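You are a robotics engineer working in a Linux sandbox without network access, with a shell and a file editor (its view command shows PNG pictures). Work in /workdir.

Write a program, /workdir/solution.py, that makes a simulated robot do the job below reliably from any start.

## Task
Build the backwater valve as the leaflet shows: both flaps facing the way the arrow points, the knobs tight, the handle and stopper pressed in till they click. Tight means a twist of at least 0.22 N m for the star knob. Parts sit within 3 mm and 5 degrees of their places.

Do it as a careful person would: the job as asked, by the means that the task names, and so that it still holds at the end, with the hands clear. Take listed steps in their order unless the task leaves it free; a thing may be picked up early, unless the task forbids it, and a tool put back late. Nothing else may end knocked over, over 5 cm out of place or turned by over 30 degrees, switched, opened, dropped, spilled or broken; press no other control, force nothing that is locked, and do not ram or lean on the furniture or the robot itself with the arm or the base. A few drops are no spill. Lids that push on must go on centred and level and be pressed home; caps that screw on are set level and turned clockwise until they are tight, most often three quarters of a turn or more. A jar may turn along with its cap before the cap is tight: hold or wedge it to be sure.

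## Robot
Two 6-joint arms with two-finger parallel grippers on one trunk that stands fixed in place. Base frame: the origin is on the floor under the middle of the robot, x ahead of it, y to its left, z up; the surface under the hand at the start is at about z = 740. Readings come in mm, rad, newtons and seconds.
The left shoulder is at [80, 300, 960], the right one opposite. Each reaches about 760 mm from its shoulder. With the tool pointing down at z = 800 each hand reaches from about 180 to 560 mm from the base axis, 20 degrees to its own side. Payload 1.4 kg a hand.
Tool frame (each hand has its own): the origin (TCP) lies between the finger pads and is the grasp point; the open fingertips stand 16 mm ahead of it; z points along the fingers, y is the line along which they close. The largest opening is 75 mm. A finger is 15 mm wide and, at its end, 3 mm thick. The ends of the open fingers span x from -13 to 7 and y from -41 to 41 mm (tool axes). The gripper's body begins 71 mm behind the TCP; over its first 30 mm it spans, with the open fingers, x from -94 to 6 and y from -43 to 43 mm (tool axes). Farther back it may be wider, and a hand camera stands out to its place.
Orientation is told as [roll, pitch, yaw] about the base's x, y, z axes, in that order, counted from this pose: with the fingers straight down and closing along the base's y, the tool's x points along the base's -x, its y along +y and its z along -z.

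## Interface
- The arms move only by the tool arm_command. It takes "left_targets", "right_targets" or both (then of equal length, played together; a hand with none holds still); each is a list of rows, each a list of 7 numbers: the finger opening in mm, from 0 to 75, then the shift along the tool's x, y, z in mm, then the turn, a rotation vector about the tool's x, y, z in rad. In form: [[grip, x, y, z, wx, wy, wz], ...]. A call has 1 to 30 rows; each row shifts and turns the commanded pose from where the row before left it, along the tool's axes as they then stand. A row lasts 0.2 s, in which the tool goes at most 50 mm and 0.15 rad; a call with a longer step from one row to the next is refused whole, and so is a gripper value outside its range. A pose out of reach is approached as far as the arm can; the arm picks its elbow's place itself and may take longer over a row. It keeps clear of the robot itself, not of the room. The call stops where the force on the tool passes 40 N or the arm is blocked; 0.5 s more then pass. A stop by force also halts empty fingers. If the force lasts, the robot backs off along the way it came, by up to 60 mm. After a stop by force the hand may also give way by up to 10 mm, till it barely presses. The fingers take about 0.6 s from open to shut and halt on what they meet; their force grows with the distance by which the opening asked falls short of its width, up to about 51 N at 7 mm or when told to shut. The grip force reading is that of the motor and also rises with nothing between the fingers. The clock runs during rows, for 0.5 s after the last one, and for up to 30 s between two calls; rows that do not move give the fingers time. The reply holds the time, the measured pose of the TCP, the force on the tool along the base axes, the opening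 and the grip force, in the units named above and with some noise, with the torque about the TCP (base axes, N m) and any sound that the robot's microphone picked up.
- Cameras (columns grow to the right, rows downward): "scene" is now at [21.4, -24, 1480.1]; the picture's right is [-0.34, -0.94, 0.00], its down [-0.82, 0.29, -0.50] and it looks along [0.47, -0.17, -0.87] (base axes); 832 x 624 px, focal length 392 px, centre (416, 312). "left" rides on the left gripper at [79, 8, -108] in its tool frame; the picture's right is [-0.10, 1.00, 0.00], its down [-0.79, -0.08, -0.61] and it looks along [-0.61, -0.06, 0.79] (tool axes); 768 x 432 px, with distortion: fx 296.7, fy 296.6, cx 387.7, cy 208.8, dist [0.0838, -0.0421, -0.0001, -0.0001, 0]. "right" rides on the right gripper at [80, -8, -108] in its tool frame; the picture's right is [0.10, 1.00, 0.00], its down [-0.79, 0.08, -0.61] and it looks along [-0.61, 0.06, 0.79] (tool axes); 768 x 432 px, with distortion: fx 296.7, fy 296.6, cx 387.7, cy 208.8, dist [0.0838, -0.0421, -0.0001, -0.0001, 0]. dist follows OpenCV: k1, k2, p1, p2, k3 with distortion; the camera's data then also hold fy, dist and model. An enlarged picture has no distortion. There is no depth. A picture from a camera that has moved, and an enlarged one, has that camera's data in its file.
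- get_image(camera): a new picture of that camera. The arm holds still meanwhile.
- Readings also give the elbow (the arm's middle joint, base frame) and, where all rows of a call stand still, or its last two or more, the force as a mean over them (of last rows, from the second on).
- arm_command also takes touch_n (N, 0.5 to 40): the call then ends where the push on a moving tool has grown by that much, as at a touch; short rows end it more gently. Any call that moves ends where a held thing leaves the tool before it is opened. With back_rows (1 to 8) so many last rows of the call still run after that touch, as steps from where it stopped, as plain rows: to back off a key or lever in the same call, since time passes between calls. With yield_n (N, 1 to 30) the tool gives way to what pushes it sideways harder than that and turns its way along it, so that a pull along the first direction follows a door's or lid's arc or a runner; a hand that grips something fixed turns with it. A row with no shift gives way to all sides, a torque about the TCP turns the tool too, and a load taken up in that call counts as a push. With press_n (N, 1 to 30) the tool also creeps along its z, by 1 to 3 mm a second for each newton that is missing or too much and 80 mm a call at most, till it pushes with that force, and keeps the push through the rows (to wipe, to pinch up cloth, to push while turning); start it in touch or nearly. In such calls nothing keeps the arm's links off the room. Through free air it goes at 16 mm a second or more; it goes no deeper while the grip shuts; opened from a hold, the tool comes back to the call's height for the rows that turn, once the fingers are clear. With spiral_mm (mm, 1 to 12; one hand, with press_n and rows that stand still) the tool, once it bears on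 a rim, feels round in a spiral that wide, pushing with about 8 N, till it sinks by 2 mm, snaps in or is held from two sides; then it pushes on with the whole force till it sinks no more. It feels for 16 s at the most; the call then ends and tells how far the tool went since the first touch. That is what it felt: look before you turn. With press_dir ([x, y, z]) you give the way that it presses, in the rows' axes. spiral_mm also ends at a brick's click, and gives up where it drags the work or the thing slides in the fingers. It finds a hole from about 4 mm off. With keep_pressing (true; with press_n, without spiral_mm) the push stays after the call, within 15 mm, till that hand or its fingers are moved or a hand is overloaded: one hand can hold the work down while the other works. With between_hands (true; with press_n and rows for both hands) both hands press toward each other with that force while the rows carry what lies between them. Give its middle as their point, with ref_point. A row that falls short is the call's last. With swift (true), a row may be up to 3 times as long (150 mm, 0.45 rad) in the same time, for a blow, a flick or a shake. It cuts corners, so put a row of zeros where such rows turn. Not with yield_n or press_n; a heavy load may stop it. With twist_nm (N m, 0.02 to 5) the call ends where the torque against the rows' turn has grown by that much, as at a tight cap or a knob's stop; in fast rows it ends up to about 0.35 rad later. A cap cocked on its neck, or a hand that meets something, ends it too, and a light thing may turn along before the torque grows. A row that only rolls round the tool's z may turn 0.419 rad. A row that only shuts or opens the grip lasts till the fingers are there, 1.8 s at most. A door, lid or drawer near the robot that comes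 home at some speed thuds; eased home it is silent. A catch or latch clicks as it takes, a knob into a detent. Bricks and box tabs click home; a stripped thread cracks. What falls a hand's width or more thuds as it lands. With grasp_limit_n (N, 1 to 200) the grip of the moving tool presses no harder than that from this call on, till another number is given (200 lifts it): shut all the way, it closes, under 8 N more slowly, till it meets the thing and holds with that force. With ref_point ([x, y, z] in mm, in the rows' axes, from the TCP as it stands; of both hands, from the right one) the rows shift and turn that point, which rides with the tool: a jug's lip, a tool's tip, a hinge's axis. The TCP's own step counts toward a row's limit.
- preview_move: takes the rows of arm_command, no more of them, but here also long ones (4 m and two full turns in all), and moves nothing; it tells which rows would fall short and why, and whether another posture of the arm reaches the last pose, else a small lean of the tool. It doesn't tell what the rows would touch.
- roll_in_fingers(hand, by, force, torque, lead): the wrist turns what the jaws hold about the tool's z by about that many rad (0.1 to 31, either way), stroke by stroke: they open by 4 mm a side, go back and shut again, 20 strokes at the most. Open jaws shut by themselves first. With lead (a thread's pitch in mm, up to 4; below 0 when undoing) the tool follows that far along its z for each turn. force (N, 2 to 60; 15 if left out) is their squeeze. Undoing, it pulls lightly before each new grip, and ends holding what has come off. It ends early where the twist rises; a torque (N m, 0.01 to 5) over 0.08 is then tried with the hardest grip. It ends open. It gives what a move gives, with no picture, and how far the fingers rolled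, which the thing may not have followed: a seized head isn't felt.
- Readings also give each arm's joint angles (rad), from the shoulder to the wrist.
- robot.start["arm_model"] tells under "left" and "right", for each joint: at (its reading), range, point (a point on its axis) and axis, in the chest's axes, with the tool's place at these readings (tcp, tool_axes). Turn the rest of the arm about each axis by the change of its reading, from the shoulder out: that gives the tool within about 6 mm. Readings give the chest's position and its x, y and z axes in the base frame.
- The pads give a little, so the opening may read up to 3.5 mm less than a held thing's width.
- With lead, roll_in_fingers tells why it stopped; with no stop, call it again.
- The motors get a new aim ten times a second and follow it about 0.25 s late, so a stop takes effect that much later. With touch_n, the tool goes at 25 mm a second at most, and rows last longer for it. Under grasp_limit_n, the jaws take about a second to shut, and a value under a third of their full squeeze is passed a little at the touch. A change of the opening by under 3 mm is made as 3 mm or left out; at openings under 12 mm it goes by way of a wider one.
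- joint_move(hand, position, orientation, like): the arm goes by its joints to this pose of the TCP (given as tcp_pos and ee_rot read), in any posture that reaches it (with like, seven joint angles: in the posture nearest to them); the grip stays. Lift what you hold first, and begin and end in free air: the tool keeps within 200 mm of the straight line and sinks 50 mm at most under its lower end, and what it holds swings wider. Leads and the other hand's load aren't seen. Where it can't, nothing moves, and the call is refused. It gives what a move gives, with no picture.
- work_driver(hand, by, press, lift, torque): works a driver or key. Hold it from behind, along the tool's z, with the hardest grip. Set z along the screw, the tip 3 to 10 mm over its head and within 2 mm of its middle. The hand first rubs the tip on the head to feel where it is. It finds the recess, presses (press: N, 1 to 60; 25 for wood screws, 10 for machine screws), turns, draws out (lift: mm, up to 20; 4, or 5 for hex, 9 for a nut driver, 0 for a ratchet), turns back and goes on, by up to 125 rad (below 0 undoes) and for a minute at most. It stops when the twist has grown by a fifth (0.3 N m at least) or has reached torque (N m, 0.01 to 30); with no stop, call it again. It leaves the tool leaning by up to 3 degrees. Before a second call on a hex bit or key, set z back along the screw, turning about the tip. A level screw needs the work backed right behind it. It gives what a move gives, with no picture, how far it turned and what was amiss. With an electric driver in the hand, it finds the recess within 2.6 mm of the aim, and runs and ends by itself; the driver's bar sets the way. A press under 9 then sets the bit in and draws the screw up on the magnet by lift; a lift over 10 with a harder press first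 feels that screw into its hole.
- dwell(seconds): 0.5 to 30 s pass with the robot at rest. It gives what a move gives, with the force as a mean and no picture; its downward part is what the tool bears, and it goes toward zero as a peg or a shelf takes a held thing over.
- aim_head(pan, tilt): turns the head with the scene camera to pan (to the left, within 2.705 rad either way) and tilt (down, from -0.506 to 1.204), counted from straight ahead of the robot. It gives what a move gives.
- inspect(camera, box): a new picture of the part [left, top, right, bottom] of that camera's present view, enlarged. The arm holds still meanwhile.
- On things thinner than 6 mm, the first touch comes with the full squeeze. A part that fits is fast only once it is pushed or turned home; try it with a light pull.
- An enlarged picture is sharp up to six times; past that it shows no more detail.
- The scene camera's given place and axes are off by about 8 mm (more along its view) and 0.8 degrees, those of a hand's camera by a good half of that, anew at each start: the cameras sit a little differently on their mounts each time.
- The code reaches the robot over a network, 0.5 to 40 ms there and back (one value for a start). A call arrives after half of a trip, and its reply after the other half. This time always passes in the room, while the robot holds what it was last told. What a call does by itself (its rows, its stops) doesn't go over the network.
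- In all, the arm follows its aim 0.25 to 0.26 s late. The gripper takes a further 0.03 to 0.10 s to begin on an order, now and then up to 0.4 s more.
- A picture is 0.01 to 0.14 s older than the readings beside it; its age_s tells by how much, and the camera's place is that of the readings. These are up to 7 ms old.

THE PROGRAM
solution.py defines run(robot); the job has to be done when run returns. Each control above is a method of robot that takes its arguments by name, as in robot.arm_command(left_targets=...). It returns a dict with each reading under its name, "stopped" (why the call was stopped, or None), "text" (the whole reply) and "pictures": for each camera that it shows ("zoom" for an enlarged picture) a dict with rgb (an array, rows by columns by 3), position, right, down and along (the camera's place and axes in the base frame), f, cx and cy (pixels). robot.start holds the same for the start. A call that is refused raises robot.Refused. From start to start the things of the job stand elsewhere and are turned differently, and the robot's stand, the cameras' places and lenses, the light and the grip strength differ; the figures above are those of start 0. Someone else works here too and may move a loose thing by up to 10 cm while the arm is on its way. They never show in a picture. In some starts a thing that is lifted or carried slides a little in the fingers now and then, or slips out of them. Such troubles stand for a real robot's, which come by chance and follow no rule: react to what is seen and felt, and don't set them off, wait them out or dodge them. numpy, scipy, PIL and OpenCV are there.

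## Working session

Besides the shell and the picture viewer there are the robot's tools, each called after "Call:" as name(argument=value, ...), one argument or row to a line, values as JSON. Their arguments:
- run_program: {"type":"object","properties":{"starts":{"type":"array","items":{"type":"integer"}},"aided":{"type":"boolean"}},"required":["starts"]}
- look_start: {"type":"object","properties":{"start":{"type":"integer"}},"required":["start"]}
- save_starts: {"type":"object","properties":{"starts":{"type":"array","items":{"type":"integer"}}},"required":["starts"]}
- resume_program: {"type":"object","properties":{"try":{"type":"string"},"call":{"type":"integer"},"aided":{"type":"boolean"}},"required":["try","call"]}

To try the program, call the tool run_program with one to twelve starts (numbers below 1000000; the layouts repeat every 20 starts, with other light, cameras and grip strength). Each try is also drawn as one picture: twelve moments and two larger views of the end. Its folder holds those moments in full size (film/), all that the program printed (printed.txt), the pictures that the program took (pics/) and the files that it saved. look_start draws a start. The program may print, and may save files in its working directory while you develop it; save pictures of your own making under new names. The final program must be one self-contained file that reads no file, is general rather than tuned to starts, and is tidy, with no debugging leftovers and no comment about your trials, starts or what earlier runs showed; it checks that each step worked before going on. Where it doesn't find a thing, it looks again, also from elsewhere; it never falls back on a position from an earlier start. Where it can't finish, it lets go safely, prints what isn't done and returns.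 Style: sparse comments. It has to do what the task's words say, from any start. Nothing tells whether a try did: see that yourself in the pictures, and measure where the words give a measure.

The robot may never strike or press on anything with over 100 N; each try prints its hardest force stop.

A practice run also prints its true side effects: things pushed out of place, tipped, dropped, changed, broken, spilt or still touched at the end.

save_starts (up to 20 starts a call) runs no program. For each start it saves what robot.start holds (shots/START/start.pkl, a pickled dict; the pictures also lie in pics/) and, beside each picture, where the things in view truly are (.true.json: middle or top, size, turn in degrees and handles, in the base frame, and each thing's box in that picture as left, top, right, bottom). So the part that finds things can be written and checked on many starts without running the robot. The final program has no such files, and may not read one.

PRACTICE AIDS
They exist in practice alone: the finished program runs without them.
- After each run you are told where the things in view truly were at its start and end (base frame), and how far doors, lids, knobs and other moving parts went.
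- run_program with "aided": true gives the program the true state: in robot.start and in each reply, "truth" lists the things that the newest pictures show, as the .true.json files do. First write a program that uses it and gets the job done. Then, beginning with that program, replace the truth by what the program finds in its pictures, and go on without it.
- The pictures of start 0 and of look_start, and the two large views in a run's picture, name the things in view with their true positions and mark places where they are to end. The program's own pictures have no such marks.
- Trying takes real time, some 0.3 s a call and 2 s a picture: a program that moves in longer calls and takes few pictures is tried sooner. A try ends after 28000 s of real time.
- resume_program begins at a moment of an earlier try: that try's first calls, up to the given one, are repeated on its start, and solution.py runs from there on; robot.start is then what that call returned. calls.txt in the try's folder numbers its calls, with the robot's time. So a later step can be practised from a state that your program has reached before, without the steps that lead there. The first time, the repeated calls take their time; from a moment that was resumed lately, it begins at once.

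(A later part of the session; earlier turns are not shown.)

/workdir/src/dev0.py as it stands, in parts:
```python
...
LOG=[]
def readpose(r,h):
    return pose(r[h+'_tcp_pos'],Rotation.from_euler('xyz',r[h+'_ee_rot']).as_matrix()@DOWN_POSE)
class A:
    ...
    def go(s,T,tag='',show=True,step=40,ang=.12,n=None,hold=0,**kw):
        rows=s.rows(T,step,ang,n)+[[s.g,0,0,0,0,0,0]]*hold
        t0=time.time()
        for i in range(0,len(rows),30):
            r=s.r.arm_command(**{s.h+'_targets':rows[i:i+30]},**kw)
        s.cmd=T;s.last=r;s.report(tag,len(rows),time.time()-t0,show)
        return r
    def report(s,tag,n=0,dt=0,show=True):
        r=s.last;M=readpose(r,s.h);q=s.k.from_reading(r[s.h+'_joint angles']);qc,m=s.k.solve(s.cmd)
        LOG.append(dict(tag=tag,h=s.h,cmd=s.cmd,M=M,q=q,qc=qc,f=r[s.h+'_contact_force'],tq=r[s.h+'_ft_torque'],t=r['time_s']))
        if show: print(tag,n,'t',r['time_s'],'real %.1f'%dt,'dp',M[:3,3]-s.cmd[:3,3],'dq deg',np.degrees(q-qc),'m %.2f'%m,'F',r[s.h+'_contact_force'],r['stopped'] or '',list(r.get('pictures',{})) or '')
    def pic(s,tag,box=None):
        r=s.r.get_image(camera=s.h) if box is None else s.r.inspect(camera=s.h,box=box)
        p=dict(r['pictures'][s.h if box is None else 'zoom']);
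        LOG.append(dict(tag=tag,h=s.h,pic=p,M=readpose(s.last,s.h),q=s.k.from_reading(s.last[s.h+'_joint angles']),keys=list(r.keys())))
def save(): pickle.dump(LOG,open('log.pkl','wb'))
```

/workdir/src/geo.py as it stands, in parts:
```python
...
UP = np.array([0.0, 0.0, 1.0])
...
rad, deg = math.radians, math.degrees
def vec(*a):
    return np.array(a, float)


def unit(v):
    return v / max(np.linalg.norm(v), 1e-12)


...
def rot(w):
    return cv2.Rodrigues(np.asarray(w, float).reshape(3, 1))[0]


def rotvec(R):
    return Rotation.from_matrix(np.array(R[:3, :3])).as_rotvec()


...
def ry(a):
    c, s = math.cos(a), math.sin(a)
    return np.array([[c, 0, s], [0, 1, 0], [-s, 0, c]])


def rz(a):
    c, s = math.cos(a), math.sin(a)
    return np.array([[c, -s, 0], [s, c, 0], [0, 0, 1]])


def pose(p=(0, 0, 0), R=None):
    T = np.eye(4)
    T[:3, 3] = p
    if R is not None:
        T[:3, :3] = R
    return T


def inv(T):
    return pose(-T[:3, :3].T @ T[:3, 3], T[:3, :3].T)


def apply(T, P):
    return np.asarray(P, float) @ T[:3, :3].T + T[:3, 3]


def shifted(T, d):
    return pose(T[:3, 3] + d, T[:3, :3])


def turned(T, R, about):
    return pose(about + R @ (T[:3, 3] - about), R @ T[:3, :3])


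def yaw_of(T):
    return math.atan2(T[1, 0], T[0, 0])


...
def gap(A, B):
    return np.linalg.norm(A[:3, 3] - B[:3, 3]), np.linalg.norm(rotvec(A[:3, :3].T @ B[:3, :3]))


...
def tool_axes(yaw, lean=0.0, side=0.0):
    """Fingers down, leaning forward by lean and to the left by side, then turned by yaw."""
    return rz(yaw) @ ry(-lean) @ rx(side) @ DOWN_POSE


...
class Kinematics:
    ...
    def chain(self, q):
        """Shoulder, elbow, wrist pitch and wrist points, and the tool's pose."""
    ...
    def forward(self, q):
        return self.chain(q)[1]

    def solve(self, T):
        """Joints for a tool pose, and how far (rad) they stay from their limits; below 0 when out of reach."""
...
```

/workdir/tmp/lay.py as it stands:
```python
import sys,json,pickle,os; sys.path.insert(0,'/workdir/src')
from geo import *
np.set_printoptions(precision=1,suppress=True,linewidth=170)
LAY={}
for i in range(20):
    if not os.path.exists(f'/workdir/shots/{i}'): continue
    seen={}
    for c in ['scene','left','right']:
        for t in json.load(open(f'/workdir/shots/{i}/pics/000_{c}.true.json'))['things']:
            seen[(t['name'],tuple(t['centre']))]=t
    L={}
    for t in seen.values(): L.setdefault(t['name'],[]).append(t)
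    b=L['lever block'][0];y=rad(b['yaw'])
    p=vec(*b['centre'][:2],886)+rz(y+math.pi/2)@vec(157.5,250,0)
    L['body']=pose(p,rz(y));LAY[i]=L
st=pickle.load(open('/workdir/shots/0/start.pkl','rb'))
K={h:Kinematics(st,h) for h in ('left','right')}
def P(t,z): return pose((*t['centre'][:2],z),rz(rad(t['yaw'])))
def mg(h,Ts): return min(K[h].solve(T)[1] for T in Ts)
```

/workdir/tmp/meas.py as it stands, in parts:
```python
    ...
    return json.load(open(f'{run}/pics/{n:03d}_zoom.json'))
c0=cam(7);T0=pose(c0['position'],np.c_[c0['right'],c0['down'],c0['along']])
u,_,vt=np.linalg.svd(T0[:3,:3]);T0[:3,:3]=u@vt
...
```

```bash
cd /workdir
cat > tmp/reach2.py <<'E'
from lay import *
def leans(h,Ts,g,rng=range(-60,76,5),m=.1):
    return [l for l in rng if mg(h,[T@g(l) for T in Ts])>m]
fm=lambda a:f'{a[0]}..{a[-1]}' if a else '-'
for i,L in LAY.items():
    B=L['body'];G=P(L['backwater valve lid'][0],740)
    out=f'{i:2d} body {B[:2,3]} lid {G[:2,3]} {deg(yaw_of(G)):.0f}: '
    for h in K:
        for yaw in (90,-90):
            g=lambda l:pose((0,0,28),tool_axes(rad(yaw),rad(l)))
            a=leans(h,[G,shifted(G,UP*30)],g);b=leans(h,[B,shifted(B,UP*30)],g)
            if a or b: out+=f'{h[0]}{yaw}: pick {fm(a)} put {fm(b)} | '
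    print(out)
for i,L in LAY.items():
    B=L['body'];G=P(L['lid gasket'][0],757)
    out=f'{i:2d} gasket {G[:2,3]} {deg(yaw_of(G)):.0f}: '
    for h in K:
        for nm,p,yaws in (('up',(-96,-35),(90,-90)),('dn',(96,-35),(90,-90)),('nearU',(-35,-77),(0,180)),('nearD',(35,-77),(0,180))):
          for yaw in yaws:
            g=lambda l:pose((*p,10),tool_axes(rad(yaw),rad(l)))
            a=leans(h,[G,shifted(G,UP*30)],g);b=leans(h,[B,shifted(B,UP*30)],g)
            c=sorted(set(a)&set(b))
            if c: out+=f'{h[0]} {nm}{yaw}: {fm(c)} | '
    print(out)
seen=set()
for i,L in LAY.items():
    B=L['body'];k=tuple(B[:2,3].round())
    if k in seen: continue
    seen.add(k);print(i,k)
    for nm,p in (('farU',(-97,77,28)),('farD',(97,77,28)),('nearU',(-97,-77,28)),('nearD',(97,-77,28)),('lock',(57,0,50)),('test',(-65,0,45))):
        c=apply(B,p);out='   '+nm
        for h in K:
            hd=math.atan2(*(c-K[h].base)[1::-1])
            s=''
            for l in (0,15,30,40,50,60,70):
                ok=[y for y in range(-130,131,5) if mg(h,[pose(c+UP*z,tool_axes(hd+rad(y),rad(l))) for z in (0,20)])>.1]
                if ok: s+=f' l{l}:{len(ok)*5}'
            if s: out+=f' {h[0]} d={np.linalg.norm((c-K[h].base)[:2]):.0f}'+s
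        print(out)
E
cd tmp; python3 reach2.py | sed 's/np.float64//g'
```

```text
 0 body [ 472.5 -340. ] lid [ 491. -680.] -89: r90: pick 25..75 put 5..75 | 
 1 body [572.5 -90. ] lid [ 588. -475.] -177: l90: pick - put 55..75 | r90: pick 30..75 put 30..75 | r-90: pick -60..-10 put - | 
 2 body [572.5 -40. ] lid [ 600. -415.] 85: l90: pick - put 50..75 | r90: pick - put 35..75 | r-90: pick 20..75 put - | 
 3 body [572.5  10. ] lid [ 599. -301.] -96: l90: pick - put 40..75 | r90: pick 15..75 put 45..75 | 
 4 body [433.6 376.1] lid [672. 136.] 129: l90: pick - put 0..75 | l-90: pick 60..75 put - | 
 5 body [572.5 -40. ] lid [ 589. -345.] -85: l90: pick - put 50..75 | r90: pick 15..75 put 35..75 | 
 6 body [ 572.5 -140. ] lid [ 585. -431.] 2: l90: pick - put 70..75 | r90: pick -60..-5 put 25..75 | r-90: pick 25..75 put - | 
 8 body [572.5 -40. ] lid [ 577. -368.] -83: l90: pick - put 50..75 | r90: pick 10..75 put 35..75 | 
 9 body [572.5 -90. ] lid [ 596. -416.] 0: l90: pick - put 55..75 | r90: pick - put 30..75 | 
10 body [572.5 -40. ] lid [ 600. -486.] 85: l90: pick - put 50..75 | r90: pick - put 35..75 | r-90: pick 25..75 put - | 
11 body [572.5  10. ] lid [ 611. -295.] -91: l90: pick - put 40..75 | r90: pick 20..75 put 45..75 | 
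12 body [572.5 -90. ] lid [ 506. -514.] 82: l90: pick - put 55..75 | r90: pick - put 30..75 | r-90: pick 5..75 put - | 
13 body [362.6 447.1] lid [593. 235.] -46: l90: pick 15..75 put -5..75 | 
14 body [472.5 260. ] lid [484. -93.] -93: l90: pick 30..75 put 5..75 | r90: pick 0..75 put - | 
15 body [ 376.1 -433.6] lid [ 133. -705.] -140: r90: pick -15..70 put -5..75 | 
16 body [572.5  10. ] lid [ 574. -423.] 179: l90: pick - put 40..75 | r90: pick 10..70 put 45..75 | r-90: pick -55..5 put - | 
17 body [572.5 -40. ] lid [ 604. -325.] -83: l90: pick - put 50..75 | r90: pick 15..75 put 35..75 | 
18 body [572.5 -90. ] lid [ 561. -489.] 0: l90: pick - put 55..75 | r90: pick -60..5 put 30..75 | r-90: pick 15..75 put - | 
19 body [572.5  10. ] lid [ 496. -432.] -77: l90: pick - put 40..75 | r90: pick -5..75 put 45..75 | 
 0 gasket [316. -26.] -89: l nearU0: 65..65 | r up90: -5..75 | r dn90: 0..70 | r nearU180: -25..45 | r nearD180: -40..25 | 
 1 gasket [492. 208.] -87: l up90: 30..65 | l dn90: 75..75 | l nearU0: 40..65 | l nearD0: 50..75 | r dn90: 25..75 | r nearU180: 45..75 | r nearD180: 30..75 | 
 2 gasket [404. 229.] -90: l up90: 25..55 | l dn90: 60..65 | l nearU0: 30..50 | l nearD0: 40..70 | r dn90: 15..75 | r nearU180: 40..75 | r nearD180: 20..75 | 
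 3 gasket [436. 358.] -99: l up90: 20..70 | l dn90: 50..60 | l nearU180: -45..-15 | r nearD180: 55..75 | 
 4 gasket [155. 467.] -27: l up90: -15..25 | l dn90: 0..30 | l nearU0: -25..20 | l nearU180: -60..-15 | l nearD0: -10..40 | r dn90: 65..75 | 
 5 gasket [472. 269.] -125: l up90: 25..75 | l dn90: 60..60 | r nearU180: 70..75 | r nearD180: 45..75 | 
 6 gasket [433. 191.] -87: l up90: 40..60 | l nearU0: 45..65 | l nearD0: 60..75 | r dn90: 10..75 | r nearU180: 30..75 | r nearD180: 15..75 | 
 8 gasket [411. 234.] -87: l up90: 25..55 | l dn90: 60..70 | l nearU0: 30..55 | l nearD0: 40..70 | r dn90: 15..75 | r nearU180: 40..75 | r nearD180: 25..75 | 
 9 gasket [479. 280.] -81: l up90: 30..65 | l nearU0: 40..55 | l nearD0: 50..75 | r dn90: 45..75 | r nearU180: 65..75 | r nearD180: 50..75 | 
10 gasket [441. 305.] -73: l up90: 25..60 | l dn90: 60..70 | l nearU0: 30..60 | l nearD0: 40..75 | r dn90: 40..75 | r nearU180: 70..75 | r nearD180: 50..75 | 
11 gasket [449. 373.] -76: l up90: 20..65 | l dn90: 50..65 | l nearU0: 20..40 | l nearU180: -60..-15 | l nearD0: 35..60 | r dn90: 70..75 | r nearD180: 75..75 | 
12 gasket [504. 255.] -87: l up90: 30..65 | l nearU0: 40..55 | l nearD0: 50..70 | r dn90: 40..75 | r nearU180: 65..75 | r nearD180: 45..75 | 
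13 gasket [ 61. 534.] -39: l up90: -15..60 | l dn90: -10..15 | l nearU180: -55..20 | l nearD180: -60..-5 | 
14 gasket [340. 597.] -92: l up90: -5..75 | l dn90: 0..75 | l nearU180: -20..45 | l nearD180: -30..25 | 
15 gasket [ 506. -167.] -166: l up90: 75..75 | r dn90: -15..35 | r nearU180: 10..75 | r nearD180: -5..65 | 
16 gasket [479. 338.] -68: l up90: 20..60 | l dn90: 50..75 | l nearU0: 20..65 | l nearU180: -60..-15 | l nearD0: 35..75 | r dn90: 55..75 | 
17 gasket [424. 290.] -96: l up90: 25..65 | l dn90: 60..60 | l nearD0: 40..45 | r dn90: 50..75 | r nearU180: 55..75 | r nearD180: 40..75 | 
18 gasket [481. 235.] -72: l up90: 30..65 | l dn90: 75..75 | l nearU0: 40..75 | l nearD0: 50..75 | r dn90: 30..75 | r nearU180: 55..75 | r nearD180: 40..75 | 
19 gasket [469. 318.] -89: l up90: 20..65 | l dn90: 50..65 | l nearU0: 20..35 | l nearU180: -60..-15 | l nearD0: 35..50 | r dn90: 60..75 | r nearD180: 55..75 | 
0 ((472.0), (-340.0))
   farU l d=731 l70:25 r d=493 l15:95 l30:145 l40:155 l50:155 l60:155 l70:155
   farD r d=508 l30:135 l40:145 l50:155 l60:155 l70:155
   nearU l d=638 l50:65 l60:95 l70:115 r d=340 l0:235 l15:225 l30:205 l40:195 l50:175 l60:165 l70:145
   nearD r d=362 l0:235 l15:225 l30:205 l40:195 l50:175 l60:165 l70:155
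   lock r d=424 l0:70 l15:175 l30:175 l40:165 l50:165 l60:155 l70:155
   test l d=708 l70:55 r d=413 l0:120 l15:195 l30:175 l40:175 l50:165 l60:165 l70:155
1 ((572.0), (-90.0))
   farU l d=658 l50:35 l60:85 l70:105 r d=665 l50:5 l60:75 l70:95
   farD r d=600 l40:65 l50:105 l60:115 l70:125
   nearU l d=525 l30:125 l40:135 l50:145 l60:145 l70:145 r d=533 l30:115 l40:135 l50:145 l60:145 l70:145
   nearD l d=653 l50:45 l60:85 l70:105 r d=450 l0:70 l15:185 l30:175 l40:165 l50:165 l60:165 l70:155
   lock l d=680 l60:55 l70:85 r d=535 l30:95 l40:125 l50:135 l60:145 l70:145
   test l d=607 l40:35 l50:95 l60:115 l70:125 r d=582 l40:85 l50:105 l60:125 l70:135
2 ((572.0), (-40.0))
   farU l d=638 l50:65 l60:95 l70:115 r d=689 l60:45 l70:85
   farD l d=734 l70:25 r d=612 l40:45 l50:95 l60:115 l70:125
   nearU l d=499 l15:75 l30:145 l40:155 l50:155 l60:155 l70:155 r d=563 l30:65 l40:105 l50:125 l60:135 l70:145
   nearD l d=617 l40:35 l50:85 l60:105 l70:125 r d=465 l0:30 l15:155 l30:165 l40:165 l50:165 l60:155 l70:155
   lock l d=648 l50:35 l60:85 l70:105 r d=551 l30:65 l40:115 l50:125 l60:135 l70:145
   test l d=582 l40:85 l50:105 l60:125 l70:135 r d=607 l40:35 l50:95 l60:115 l70:125
3 ((572.0), (10.0))
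   farU l d=620 l40:15 l50:85 l60:105 l70:125 r d=716 l70:55
   farD l d=705 l70:65 r d=627 l50:75 l60:105 l70:115
   nearU l d=476 l15:135 l30:155 l40:165 l50:155 l60:155 l70:155 r d=596 l40:75 l50:105 l60:125 l70:135
   nearD l d=583 l40:85 l50:115 l60:125 l70:135 r d=485 l15:125 l30:155 l40:155 l50:155 l60:155 l70:155
   lock l d=619 l50:75 l60:105 l70:115 r d=572 l40:95 l50:115 l60:125 l70:135
   test l d=560 l30:45 l40:105 l50:125 l60:135 l70:145 r d=635 l50:65 l60:95 l70:115
4 ((434.0), (376.0))
   farU l d=411 l0:235 l15:225 l30:185 l40:175 l50:175 l60:165 l70:155
   farD l d=500 l15:65 l30:145 l40:155 l50:155 l60:155 l70:155
   nearU l d=266 l0:245 l15:225 l30:205 l40:185 l50:165 l60:145 l70:80 r d=734 l70:15
   nearD l d=391 l0:235 l15:225 l30:195 l40:185 l50:175 l60:165 l70:155 r d=675 l60:65 l70:95
   lock l d=415 l0:90 l15:185 l30:175 l40:175 l50:165 l60:155 l70:155
   test l d=350 l0:235 l15:225 l30:195 l40:185 l50:175 l60:165 l70:145
6 ((572.0), (-140.0))
   farU l d=682 l60:55 l70:85 r d=643 l50:55 l60:95 l70:115
   farD r d=593 l40:75 l50:105 l60:125 l70:135
   nearU l d=554 l30:75 l40:115 l50:135 l60:135 l70:145 r d=506 l15:25 l30:145 l40:145 l50:155 l60:155 l70:155
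   nearD l d=691 l60:45 l70:75 r d=440 l0:90 l15:195 l30:175 l40:175 l50:165 l60:165 l70:155
   lock l d=714 l70:45 r d=523 l30:115 l40:135 l50:145 l60:145 l70:145
   test l d=635 l50:65 l60:95 l70:115 r d=560 l30:45 l40:105 l50:125 l60:135 l70:145
13 ((363.0), (447.0))
   farU l d=395 l0:235 l15:225 l30:195 l40:185 l50:175 l60:165 l70:155
   farD l d=446 l0:80 l15:185 l30:175 l40:175 l50:165 l60:165 l70:155
   nearU l d=241 l0:245 l15:225 l30:195 l40:185 l50:165 l60:145 l70:70
   nearD l d=318 l0:235 l15:225 l30:205 l40:185 l50:175 l60:155 l70:145 r d=700 l60:25 l70:75
   lock l d=359 l0:235 l15:225 l30:195 l40:185 l50:175 l60:165 l70:155
   test l d=321 l0:235 l15:225 l30:205 l40:185 l50:175 l60:155 l70:145
14 ((472.0), (260.0))
   farU l d=493 l15:95 l30:145 l40:155 l50:155 l60:155 l70:155
   farD l d=508 l30:135 l40:145 l50:155 l60:155 l70:155 r d=674 l60:65 l70:95
   nearU l d=340 l0:235 l15:225 l30:205 l40:195 l50:175 l60:165 l70:145
   nearD l d=362 l0:235 l15:225 l30:205 l40:195 l50:175 l60:165 l70:155 r d=572 l30:35 l40:105 l50:125 l60:135 l70:135
   lock l d=424 l0:70 l15:175 l30:175 l40:165 l50:165 l60:155 l70:155 r d=651 l50:35 l60:85 l70:105
   test l d=413 l0:120 l15:195 l30:175 l40:175 l50:165 l60:165 l70:155
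15 ((376.0), (-434.0))
   farU r d=455 l0:50 l15:175 l30:175 l40:165 l50:165 l60:155 l70:155
   farD r d=396 l0:235 l15:225 l30:195 l40:185 l50:175 l60:165 l70:155
   nearU l d=694 l60:35 l70:75 r d=330 l0:235 l15:225 l30:205 l40:195 l50:175 l60:165 l70:145
   nearD r d=243 l0:245 l15:225 l30:195 l40:185 l50:165 l60:145 l70:70
   lock r d=326 l0:235 l15:225 l30:205 l40:185 l50:175 l60:165 l70:145
   test r d=373 l0:235 l15:225 l30:195 l40:185 l50:175 l60:165 l70:155
```

```bash
cd /workdir; cat > src/vis.py <<'E'


# ---------------------------------------------------------------- shapes

class Shape:
    """A thing as convex solids (for sight lines and clearance) and the edges that a camera can see on it."""

    def __init__(self):
        self.solids, self.lines, self.tubes = [], [], []

    def solid(self, outline, z0, z1, frame=None):
        p = np.asarray(outline, float)
        e = np.roll(p, -1, 0) - p
        n = np.c_[e[:, 1], -e[:, 0]] / np.linalg.norm(e, axis=1)[:, None]
        planes = np.r_[np.c_[n, np.zeros(len(p)), -(n * p).sum(1)], [[0, 0, 1, -z1], [0, 0, -1, z0]]]
        self.solids.append(planes if frame is None else planes @ inv(frame))
        return self

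    def path(self, points, frame=None, closed=False):
        p = np.asarray(points, float) if frame is None else apply(frame, points)
        self.lines += list(zip(p, np.roll(p, -1, 0)))[:len(p) - (not closed)]
        return self

    def loop(self, outline, z, frame=None):
        return self.path(np.c_[outline, np.full(len(outline), z)], frame, True)

    def box(self, x0, x1, y0, y1, z0, z1, edges=True):
        o = rectangle(x0, x1, y0, y1)
        if edges:
            self.loop(o, z0).loop(o, z1)
            for x, y in o:
                self.path([(x, y, z0), (x, y, z1)])
        return self.solid(o, z0, z1)

    def ring(self, x, y, r, z, frame=None):
        return self.loop(circle(x, y, r * 1.002, 40), z, frame)

    def drum(self, x, y, r, z0, z1, frame=None, rings=(0, 1), sides=True):
        for k in rings:
            self.ring(x, y, r, (z0, z1)[k], frame)
        if sides:
            ends = np.array([(x, y, z0), (x, y, z1)], float)
            self.tubes.append((*(ends if frame is None else apply(frame, ends)), r))
        return self.solid(circle(x, y, r, 12), z0, z1, frame)

    def add(self, other, T=np.eye(4), edges=True):
        self.solids += [s @ inv(T) for s in other.solids]
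        if edges:
            self.lines += [(apply(T, a), apply(T, b)) for a, b in other.lines]
            self.tubes += [(apply(T, a), apply(T, b), r) for a, b, r in other.tubes]
        return self

    def stacked(self):
        return np.concatenate(self.solids), np.cumsum([0] + [len(s) for s in self.solids[:-1]])

    def distance(self, P):
        planes, first = self.stacked()
        return np.maximum.reduceat(P @ planes[:, :3].T + planes[:, 3], first, axis=1).min(1)

    def hides(self, P, eye, grow=-0.4):
        if not self.solids or not len(P):
            return np.zeros(len(P), bool)
        planes, first = self.stacked()
        a = P @ planes[:, :3].T + (planes[:, 3] - grow)
        slope = planes[:, :3] @ eye + (planes[:, 3] - grow) - a
        slope[np.abs(slope) < 1e-9] = 1e-9
        t = -a / slope
        enter = np.maximum.reduceat(np.where(slope < 0, t, 0.0), first, axis=1)
        leave = np.minimum.reduceat(np.where(slope > 0, t, 1.0), first, axis=1)
        return (np.maximum(enter, 0) < np.minimum(leave, 1)).any(1)

    def samples(self, eye, step):
        """Points and directions along the edges seen from eye, step apart in angle."""
        lines = list(self.lines)
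        for a, b, r in self.tubes:
            axis = unit(b - a)
            v = eye - a - axis * ((eye - a) @ axis)
            c = r / np.linalg.norm(v)
            if c < 1:
                for s in (-1, 1):
                    o = r * (c * unit(v) + s * math.sqrt(1 - c * c) * np.cross(axis, unit(v)))
                    lines.append((a + o, b + o))
        L = np.array(lines)
        D = L[:, 1] - L[:, 0]
        ray = L.mean(1) - eye
        total = np.r_[0, np.cumsum(np.linalg.norm(np.cross(D, ray), axis=1) / (ray * ray).sum(1) + 1e-9)]
        at = np.arange(step / 2, total[-1], max(step, total[-1] / 2500))
        k = np.searchsorted(total, at) - 1
        P = L[k, 0] + D[k] * ((at - total[k]) / (total[k + 1] - total[k]))[:, None]
        seen = ~self.hides(P, eye)
        return P[seen], (D / np.linalg.norm(D, axis=1)[:, None])[k][seen]


def rectangle(x0, x1, y0, y1):
    return np.array([(x0, y0), (x1, y0), (x1, y1), (x0, y1)], float)


def circle(x, y, r, n):
    a = np.arange(n) * 2 * math.pi / n
    return np.c_[x + r * np.cos(a), y + r * np.sin(a)]


# ---------------------------------------------------------------- pictures and edge fitting

def camera_pose(picture):
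    u, _, vt = np.linalg.svd(np.c_[picture["right"], picture["down"], picture["along"]])
    return pose(picture["position"], u @ vt)


class View:
    """A picture without distortion, the camera's pose, and what stands in the way."""

    def __init__(self, picture, T=None):
        self.T = camera_pose(picture) if T is None else T
        self.f, self.c = float(picture["f"]), vec(picture["cx"], picture["cy"]) - 0.5
        self.rgb = np.ascontiguousarray(picture["rgb"])
        self.size = vec(*self.rgb.shape[1::-1])
        if picture.get("dist") is not None:
            K = np.array([[self.f, 0, self.c[0]], [0, picture["fy"], self.c[1]], [0, 0, 1]])
            self.rgb = cv2.undistort(self.rgb, K, np.array(picture["dist"], float), None, K * [[1], [1], [1]])
            self.free = cv2.undistort(np.full(self.rgb.shape[:2], 255, np.uint8), K, np.array(picture["dist"], float)) > 250
        else:
            self.free = np.ones(self.rgb.shape[:2], bool)
        tone = np.log(cv2.GaussianBlur(self.rgb.astype(np.float32), (0, 0), 0.8) + 25.0)
        self.tone = (tone @ np.array([[0.5, 0.9, 0.5], [0.5, -0.9, 0.5], [0.3, 0, -1.0]])).astype(np.float32)
        self.blocks = Shape()

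    def project(self, P):
        Q = apply(inv(self.T), P)
        return self.c + self.f * Q[..., :2] / np.maximum(Q[..., 2:], 1e-3)

    def ray(self, uv):
        uv = np.asarray(uv, float)
        return np.concatenate([(uv - self.c) / self.f, np.ones(uv.shape[:-1] + (1,))], -1) @ self.T[:3, :3].T

    def on_plane(self, uv, z):
        d = self.ray(uv)
        return self.T[:3, 3] + d * (z - self.T[2, 3]) / d[..., 2:]

    def inside(self, uv, border=3):
        return ((uv > border) & (uv < self.size - 1 - border)).all(-1)

    def sees(self, P):
        uv = self.project(P)
        ok = self.inside(uv) & (apply(inv(self.T), P)[:, 2] > 15)
        ok[ok] = self.free[uv[ok, 1].astype(int), uv[ok, 0].astype(int)]
        ok[ok] = ~self.blocks.hides(P[ok], self.T[:3, 3])
        return ok

    def edges_of(self, shape, T, spacing=5.0):
        P, D = shape.samples(apply(inv(T), self.T[:3, 3]), spacing / self.f)
        W = apply(T, P)
        ok = self.sees(W)
        P, W, D = P[ok], W[ok], D[ok] @ T[:3, :3].T
        uv = self.project(W)
        along = self.project(W + 0.1 * D) - uv
        along /= np.linalg.norm(along, axis=1)[:, None] + 1e-12
        return P, uv, along[:, ::-1] * (1, -1)

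    def pick(self, image, uv):
        m = uv.astype(np.float32)
        return cv2.remap(image, m[..., 0], m[..., 1], cv2.INTER_LINEAR, borderMode=cv2.BORDER_REPLICATE)

    def contrast(self, uv, normal, reach):
        """Colour change across each edge point, at whole pixel offsets from -reach to reach."""
        line = uv[:, None] + normal[:, None] * np.arange(-reach - 1, reach + 2)[None, :, None]
        side = (normal[:, ::-1] * (1, -1))[:, None]
        tone = sum(self.pick(self.tone, line + side * s) for s in (-1.5, 0, 1.5)) / 3
        return np.linalg.norm(tone[:, 2:] - tone[:, :-2], axis=2)


def strength(g):
    return g * g / (g * g + 0.1 ** 2)


def twisted(T, x, centre):
    return shifted(turned(T, rot(x[3:]), centre), x[:3])


def jacobian(view, W, normal, centre):
    R = view.T[:3, :3]
    Q = (W - view.T[:3, 3]) @ R
    g = (np.c_[normal, -(normal * Q[:, :2]).sum(1) / Q[:, 2]] * (view.f / Q[:, 2:])) @ R.T
    return np.c_[g, np.cross(W - centre, g)]


class Fit:
    def __init__(self, T, support=0.0, count=0, info=np.zeros((6, 6)), centre=np.zeros(3)):
        self.T, self.support, self.count, self.info, self.centre = T, support, count, info, centre

    def spread(self):
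        """Standard deviations (mm, rad) of the pose about its centre."""
        return np.sqrt(np.diag(np.linalg.inv(self.info + np.diag([1e-4] * 3 + [1.0] * 3))))


def fit_edges(shape, T, views, loose, reach=12, centre=None, prior=None, spacing=5.0):
    """Moves the shape till its edges lie on those in the views; loose is how far it may be off from the prior."""
    centre = T[:3, 3].copy() if centre is None else centre
    prior = T if prior is None else prior
    loose = np.asarray(loose, float)
    stiff = np.diag(1 / np.maximum(loose, 1e-5) ** 2) if loose.ndim == 1 else loose
    anchor = apply(inv(T), centre)
    for width in [r for r in (40, 28, 18, 12, 8, 5, 3) if r <= reach] + [3]:
        found = []
        for view in views:
            P, uv, normal = view.edges_of(shape, T, spacing)
            if len(P):
                g = view.contrast(uv, normal, width + 1)
                a, b, c = g[:, :-2], g[:, 1:-1], g[:, 2:]
                score = np.where((b >= a) & (b > c), strength(b) * np.sqrt(b / (g.max(1, keepdims=True) + 1e-6)), 0)
                at = np.arange(-width, width + 1) + np.clip(0.5 * (a - c) / np.minimum(a - 2 * b + c, -1e-6), -0.5, 0.5)
                found.append((view, P, normal, (uv * normal).sum(1)[:, None] + at, score))
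        if sum(len(f[1]) for f in found) < 12:
            return Fit(T)
        for sigma in width * vec(0.7, 0.5, 0.35, 0.25):
            centre = apply(T, anchor)
            info, pull, good = np.zeros((6, 6)), np.zeros(6), []
            for view, P, normal, at, score in found:
                W = apply(T, P)
                off = at - (view.project(W) * normal).sum(1)[:, None]
                like = score * np.exp(-0.5 * (off / sigma) ** 2)
                w = like / (like.sum(1, keepdims=True) + 0.1) / (4 * sigma * sigma)
                J = jacobian(view, W, normal, centre)
                info += J.T @ (J * w.sum(1)[:, None])
                pull += J.T @ (w * off).sum(1)
                good.append((score * np.exp(-0.5 * (off / 1.5) ** 2)).max(1))
            back = np.r_[apply(prior, anchor) - centre, rotvec(prior[:3, :3] @ T[:3, :3].T)]
            T = twisted(T, np.linalg.solve(info + stiff, pull + stiff @ back), centre)
    good = np.concatenate(good)
    return Fit(T, float(good.mean()), len(good), info, centre)


def slide_search(shape, T, view, reach, keep=3):
    """Shifts across the picture, of up to reach pixels, that put the shape's edges on the picture's."""
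    _, uv, normal = view.edges_of(shape, T, 5.0)
    if len(uv) < 12:
        return []
    pick = np.linspace(0, len(uv) - 1, min(len(uv), 300)).astype(int)
    uv, normal = uv[pick], normal[pick]
    blur = max(1.0, reach / 16)
    tone = cv2.GaussianBlur(view.tone, (0, 0), blur) * (2 * blur)
    gx, gy = (cv2.Sobel(tone, cv2.CV_32F, k, 1 - k, ksize=3) / 8 for k in (1, 0))
    steps = np.arange(-reach, reach + 0.1, blur)
    grid = np.stack(np.meshgrid(steps, steps), -1).reshape(-1, 2)
    at = uv[:, None] + grid
    x, y, n = view.pick(gx, at), view.pick(gy, at), normal[:, None, None].astype(np.float32)
    across = np.linalg.norm(x * n[..., 0] + y * n[..., 1], axis=2)
    along = np.linalg.norm(x * n[..., 1] - y * n[..., 0], axis=2)
    score = (strength(np.maximum(across - 2 * along, 0)) * view.inside(at, 0)).mean(0).reshape(len(steps), -1)
    peaks = np.flatnonzero(score == ndimage.maximum_filter(score, 5))
    return [(float(score.flat[k]), grid[k]) for k in sorted(peaks, key=lambda k: -score.flat[k])[:keep]]


def find_edges(shape, T, views, loose, reach, centre=None, keep=3, spacing=5.0):
    """fit_edges from the best shifts across the first view."""
    view = views[0]
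    centre = T[:3, 3] if centre is None else centre
    anchor = apply(inv(T), centre)
    best = Fit(T)
    for _, d in slide_search(shape, T, view, reach, keep):
        a, b = unit(centre - view.T[:3, 3]), unit(view.ray(view.project(centre) + d))
        S = shifted(T, (b - a) * np.linalg.norm(centre - view.T[:3, 3]))
        fit = fit_edges(shape, S, views, loose, 12, apply(S, anchor), T, spacing)
        if fit.support > best.support:
            best = fit
    return best
E
cat > src/parts.py <<'E'


# ---------------------------------------------------------------- the parts

TABLE, FLANGE = 740.0, 886.0
STUDS = [(-97.0, 77.0), (97.0, 77.0), (-97.0, -77.0), (97.0, -77.0)]
ALONG_X = pose(R=ry(math.pi / 2))


def body_shape():
    """Origin in the middle of the flange's top, x along the flow."""
    s = Shape()
    for b in ((-112, 112, 63, 92), (-112, 112, -92, -63), (-112, -81, -92, 92), (81, 112, -92, 92)):
        s.box(*b, -6, 0, False)
    for b in ((-85, 85, 63, 67), (-85, 85, -67, -63), (-85, -81, -67, 67), (81, 85, -67, 67)):
        s.box(*b, -138, -1, False)
    s.loop(rectangle(-112, 112, -92, 92), 0).loop(rectangle(-112, 112, -92, 92), -6).loop(rectangle(-81, 81, -63, 63), 0)
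    s.box(-150, 150, -80, 80, -146, -138, False).loop(rectangle(-150, 150, -80, 80), -146)
    for x, y in STUDS:
        s.drum(x, y, 4, 0, 20, rings=())
    for x, y in rectangle(-85, 85, -67, 67):
        s.path([(x, y, -136), (x, y, -6)])
    s.drum(72, 0, 55, 85, 165, ALONG_X, rings=(1,))
    s.drum(72, 0, 63, -165, -85, ALONG_X, rings=(), sides=False)
    s.path([(x, -67.2, z) for x, z in ((-40, -92), (-40, -105), (12, -105), (12, -115), (43, -98.5), (12, -82), (12, -92))],
           closed=True)
    return s


def lid_shape():
    s = Shape().box(-112, 112, -92, 92, 0, 6).box(-7, 7, -45, 45, 6, 36)
    for x, y in STUDS:
        s.ring(x, y, 5.5, 6)
    s.drum(-65, 0, 19.5, 6, 18).ring(-65, 0, 13, 18)
    return s.drum(57.5, 0, 13, 6, 18).ring(57.5, 0, 6, 18)


def gasket_shape():
    s = Shape().loop(rectangle(-110, 110, -90, 90), 3).loop(rectangle(-82, 82, -64, 64), 3)
    for b in ((-110, 110, 64, 90), (-110, 110, -90, -64), (-110, -82, -90, 90), (82, 110, -90, 90)):
        s.box(*b, 0, 3, False)
    for x, y in STUDS:
        s.ring(x, y, 5.5, 3)
    return s


def gate_shape():
    """Origin in the middle of the lower edge, x to the flap's side."""
    s = Shape().box(-3, 3, -62, 62, 0, 118).box(-6.5, 6.5, -22, 22, 108, 130)
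    return s.drum(-58, 0, 48, 3, 6, ALONG_X, (1,), False).drum(-58, 0, 18, 6, 9, ALONG_X, (1,), False)


BODY, LID, GASKET, GATE = body_shape(), lid_shape(), gasket_shape(), gate_shape()
BLOCK = Shape().box(-35, 35, -35, 35, 0, 34).ring(0, 0, 7, 34)
E
cat > dv.py <<'E'
import json,glob,pickle,os,sys
exec(''.join(open(f'/workdir/src/{n}.py').read() for n in os.environ.get('MODS','geo vis parts').split()))
from PIL import Image
np.set_printoptions(precision=2,suppress=True,linewidth=170)
def load(path):
    path=path[:-4] if path.endswith('.png') else path
    p=json.load(open(path+'.json'));p['rgb']=np.array(Image.open(path+'.png').convert('RGB'));return p
def draw(view,items,scale=1,sp=3):
    im=cv2.resize(view.rgb,None,fx=scale,fy=scale,interpolation=cv2.INTER_CUBIC)
    for k,(s,T) in enumerate(items):
        _,uv,_=view.edges_of(s,T,sp)
        for u,v in (uv+.5)*scale-.5:
            im[int(round(v)):int(round(v))+1+(scale>1),int(round(u)):int(round(u))+1+(scale>1)]=[(0,255,0),(0,255,255),(255,0,255),(0,80,255)][k%4]
    return im
def show(ims,out='/workdir/tmp/a.jpg',cols=2,scale=1):
    w=max(i.shape[1] for i in ims);h=max(i.shape[0] for i in ims)
    m=np.zeros((h*((len(ims)+cols-1)//cols),w*min(cols,len(ims)),3),np.uint8)
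    for j,i in enumerate(ims): m[j//cols*h:j//cols*h+i.shape[0],j%cols*w:j%cols*w+i.shape[1]]=i
    if scale!=1: m=cv2.resize(m,None,fx=scale,fy=scale,interpolation=cv2.INTER_AREA)
    Image.fromarray(m).save(out,quality=93,subsampling=0)
E
cat > tmp/t.py <<'E'
exec(open('/workdir/dv.py').read())
R='/workdir/runs/002_start1/pics/'
ims=[]
for n,s,T in ((7,BODY,pose((572,-90,886),rz(rad(-90)))),(9,LID,pose((588,-475,740),rz(rad(-177)))),(11,GASKET,pose((492,208,756),rz(rad(-87)))),(8,GATE,pose((682,186,750),rz(rad(166))))):
    v=View(load(R+'%03d_zoom'%n));t=time.time()
    f=find_edges(s,T,[v],[20,20,20,.05,.05,.05],80)
    print(n,f.support,f.count,f.T[:3,3],np.degrees(rotvec(f.T[:3,:3]@T[:3,:3].T)),f.spread(),time.time()-t)
    ims.append(draw(v,[(s,f.T)]))
show(ims)
E
python3 tmp/t.py
```

```text
7 0.7531793441268522 1137 [569.97 -88.11 876.42] [0.43 0.24 0.18] [0.14 0.05 0.18 0.   0.   0.  ] 0.21512961387634277
9 0.6446362697644459 939 [ 587.9  -471.91  727.89] [0.33 0.2  0.2 ] [0.29 0.23 0.39 0.   0.   0.  ] 0.15189599990844727
11 0.8425149043390072 660 [492.08 210.04 743.67] [ 0.36  0.16 -0.29] [0.22 0.11 0.36 0.   0.   0.  ] 0.1132657527923584
8 0.5317806294015293 572 [682.03 185.8  739.33] [-0.37 -1.42 -0.5 ] [0.64 0.25 0.71 0.   0.   0.  ] 0.11194586753845215
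```

View /workdir/tmp/a.jpg

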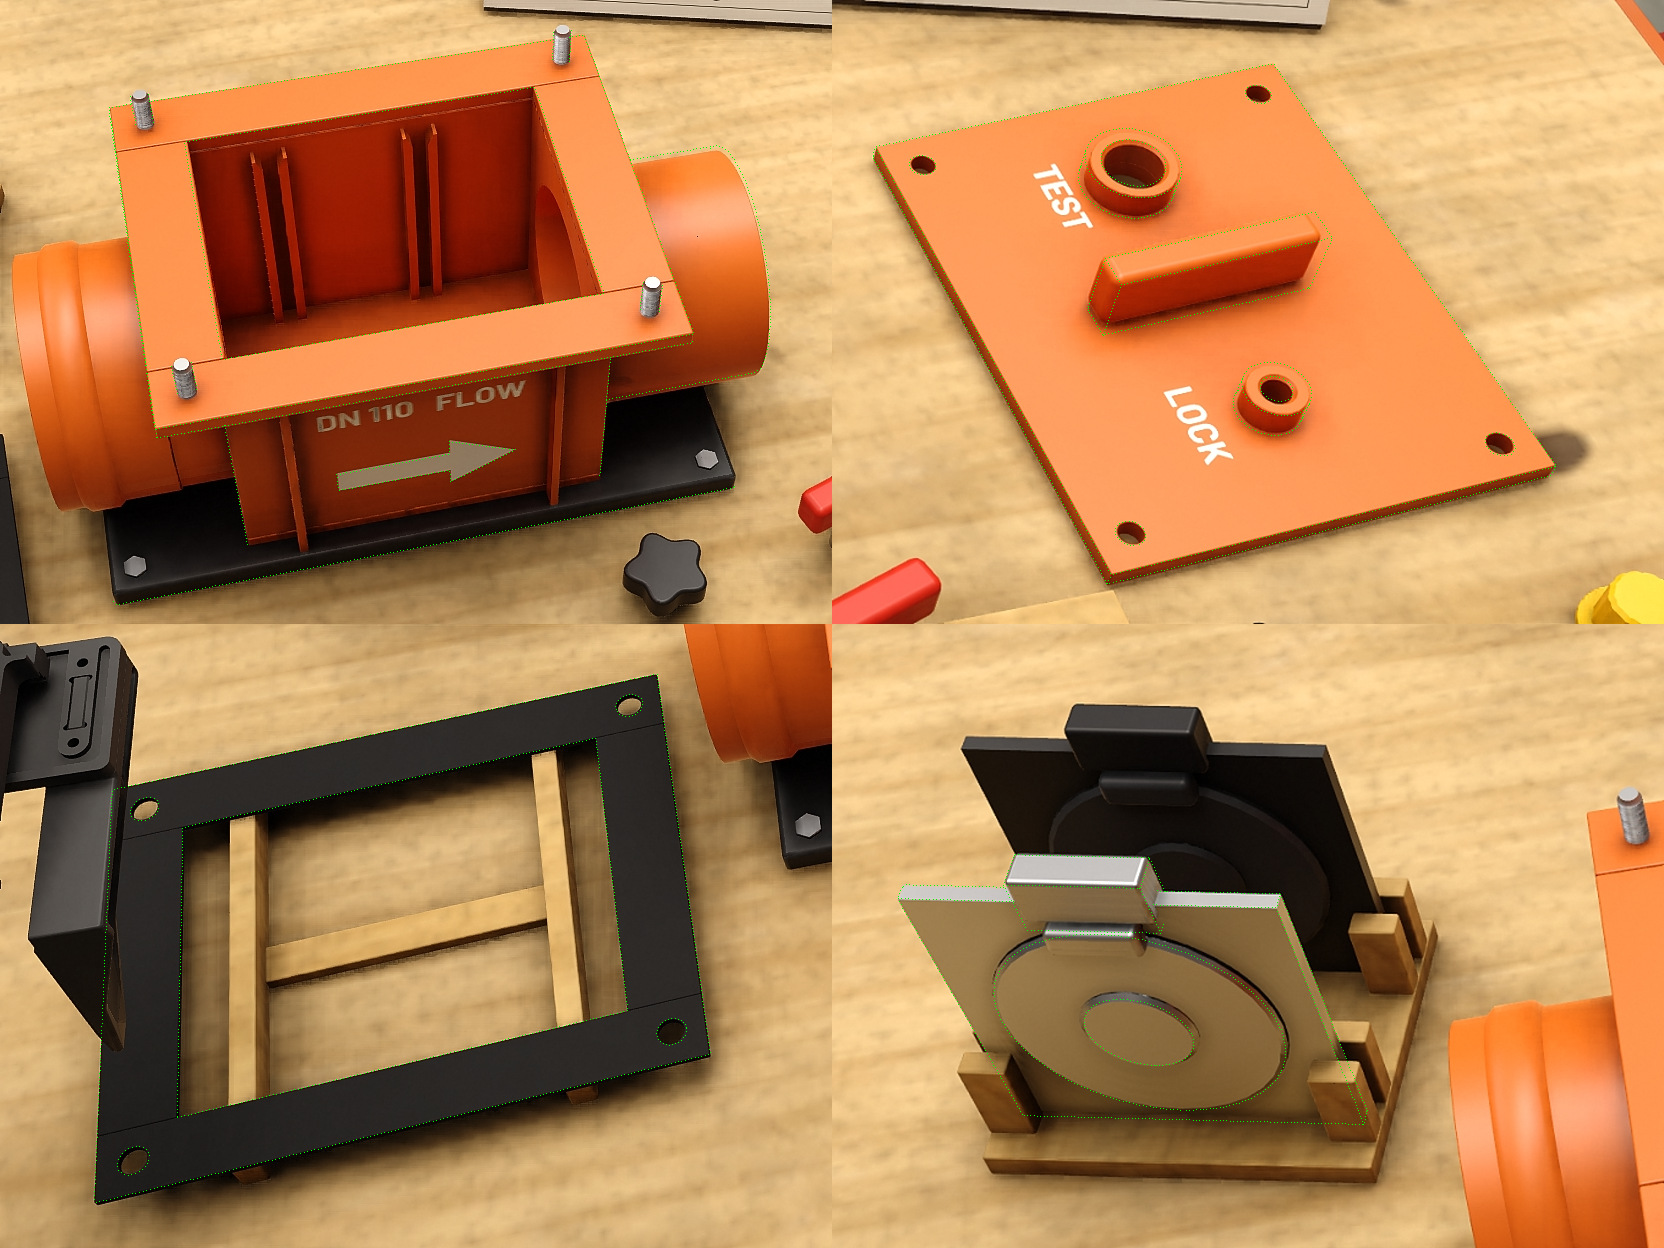

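```bash
cd /workdir
cat >> src/dev0.py <<'E'
def goq(s,q,tag='',show=True):
    q0=s.k.solve(s.cmd)[0];n=1
    while True:
        Ts=[s.k.forward(q0+(q-q0)*i/n) for i in range(n+1)]
        if all(gap(a,b)[0]<40 and gap(a,b)[1]<.13 for a,b in zip(Ts,Ts[1:])): break
        n+=1
    rows=[]
    for a,b in zip(Ts,Ts[1:]):
        D=inv(a)@b;rows.append([s.g,*map(float,D[:3,3]),*map(float,rotvec(D))])
    rows+=[[s.g,0,0,0,0,0,0]]*2
    for i in range(0,len(rows),30): r=s.r.arm_command(**{s.h+'_targets':rows[i:i+30]})
    s.cmd=Ts[-1];s.last=r;s.report(tag,len(rows),0,show)
A.goq=goq
def mount(robot,h): return inv(readpose(robot.start,h))@camera_pose(robot.start['pictures'][h])
def box_at(T,pic,P,size,aspect):
    Q=apply(inv(T),P);u=pic['cx']+pic['f']*Q[0]/Q[2];v=pic['cy']+pic['f']*Q[1]/Q[2];w=size*pic['f']/Q[2]/2
    H,W=pic['rgb'].shape[:2];w=max(w,W/12)
    return [int(max(0,u-w)),int(max(0,v-w/aspect)),int(min(W,u+w)),int(min(H,v+w/aspect))]
def szoom(robot,P,size,tag):
    p=robot.start['pictures']['scene'];r=robot.inspect(camera='scene',box=box_at(camera_pose(p),p,P,size,4/3))
    LOG.append(dict(tag=tag,h='scene',pic=dict(r['pictures']['zoom'])))
E
cat > tmp/exp.py <<'E'
def run(robot):
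    rng=np.random.default_rng(1)
    arms={h:A(robot,h) for h in ('left','right')}
    LOG.append(dict(tag='start',h='',start=robot.start))
    park=vec(0,-.3,1.7,1.2,0,0)
    for h,a in arms.items():
        a.pic('cal');a.goq(park+vec(-1.2*a.k.sign,0,0,0,0,0),'park')
    szoom(robot,vec(572,-40,850),400,'body');szoom(robot,vec(600,-415,740),400,'lid');szoom(robot,vec(404,229,750),400,'gasket');szoom(robot,vec(415,-250,760),100,'block')
    for h,a in arms.items():
        C=mount(robot,h);qs=[]
        while len(qs)<16:
            q=rng.uniform(a.k.low+.12,a.k.high-.12);pts,T=a.k.chain(q);c=T@C;Q=apply(inv(c),vec(572,-40,850))
            if T[2,3]<950 or c[2,3]<960 or pts[1:,2].min()<1020 or T[0,3]>680 or Q[2]<200 or Q[2]>480 or T[2,2]>0: continue
            if abs(Q[0]/Q[2])<.8 and -.55<Q[1]/Q[2]<-.1 and -.6<q[0]*a.k.sign<1.0: qs.append(q)
        qs.sort(key=lambda q:q[5])
        for q in qs:
            q0=a.k.solve(a.cmd)[0]
            if min(a.k.forward(q0+(q-q0)*s)[2,3] for s in np.linspace(0,1,20))<930: a.goq(vec(q[0],0,1.3,1.0,0,q[5]),'via')
            a.goq(q,'cal');a.pic('cal')
        a.goq(vec(q[0],0,1.3,1.0,0,0),'via')
        if h=='right':
            for y,l,s,g in ((0,0,0,75),(1.57,0,0,75),(1.57,1.4,0,75),(.8,.9,0,0),(-1.2,.9,0,30)):
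                a.g=g;a.goq(a.k.solve(pose((400,-150,980),tool_axes(y,l,s)))[0],'hand');szoom(robot,apply(a.cmd,(0,0,-60)),380,'hand');a.pic('hand');szoom(robot,apply(a.cmd,(0,0,-20)),150,'hand2')
                a.pic('tips',[260,120,560,290])
        a.g=75
        a.goq(park+vec(-1.2*a.k.sign,0,0,0,0,0),'park')
    save()
E
cat src/geo.py src/vis.py src/dev0.py tmp/exp.py > solution.py
```

```text
(no output)
```

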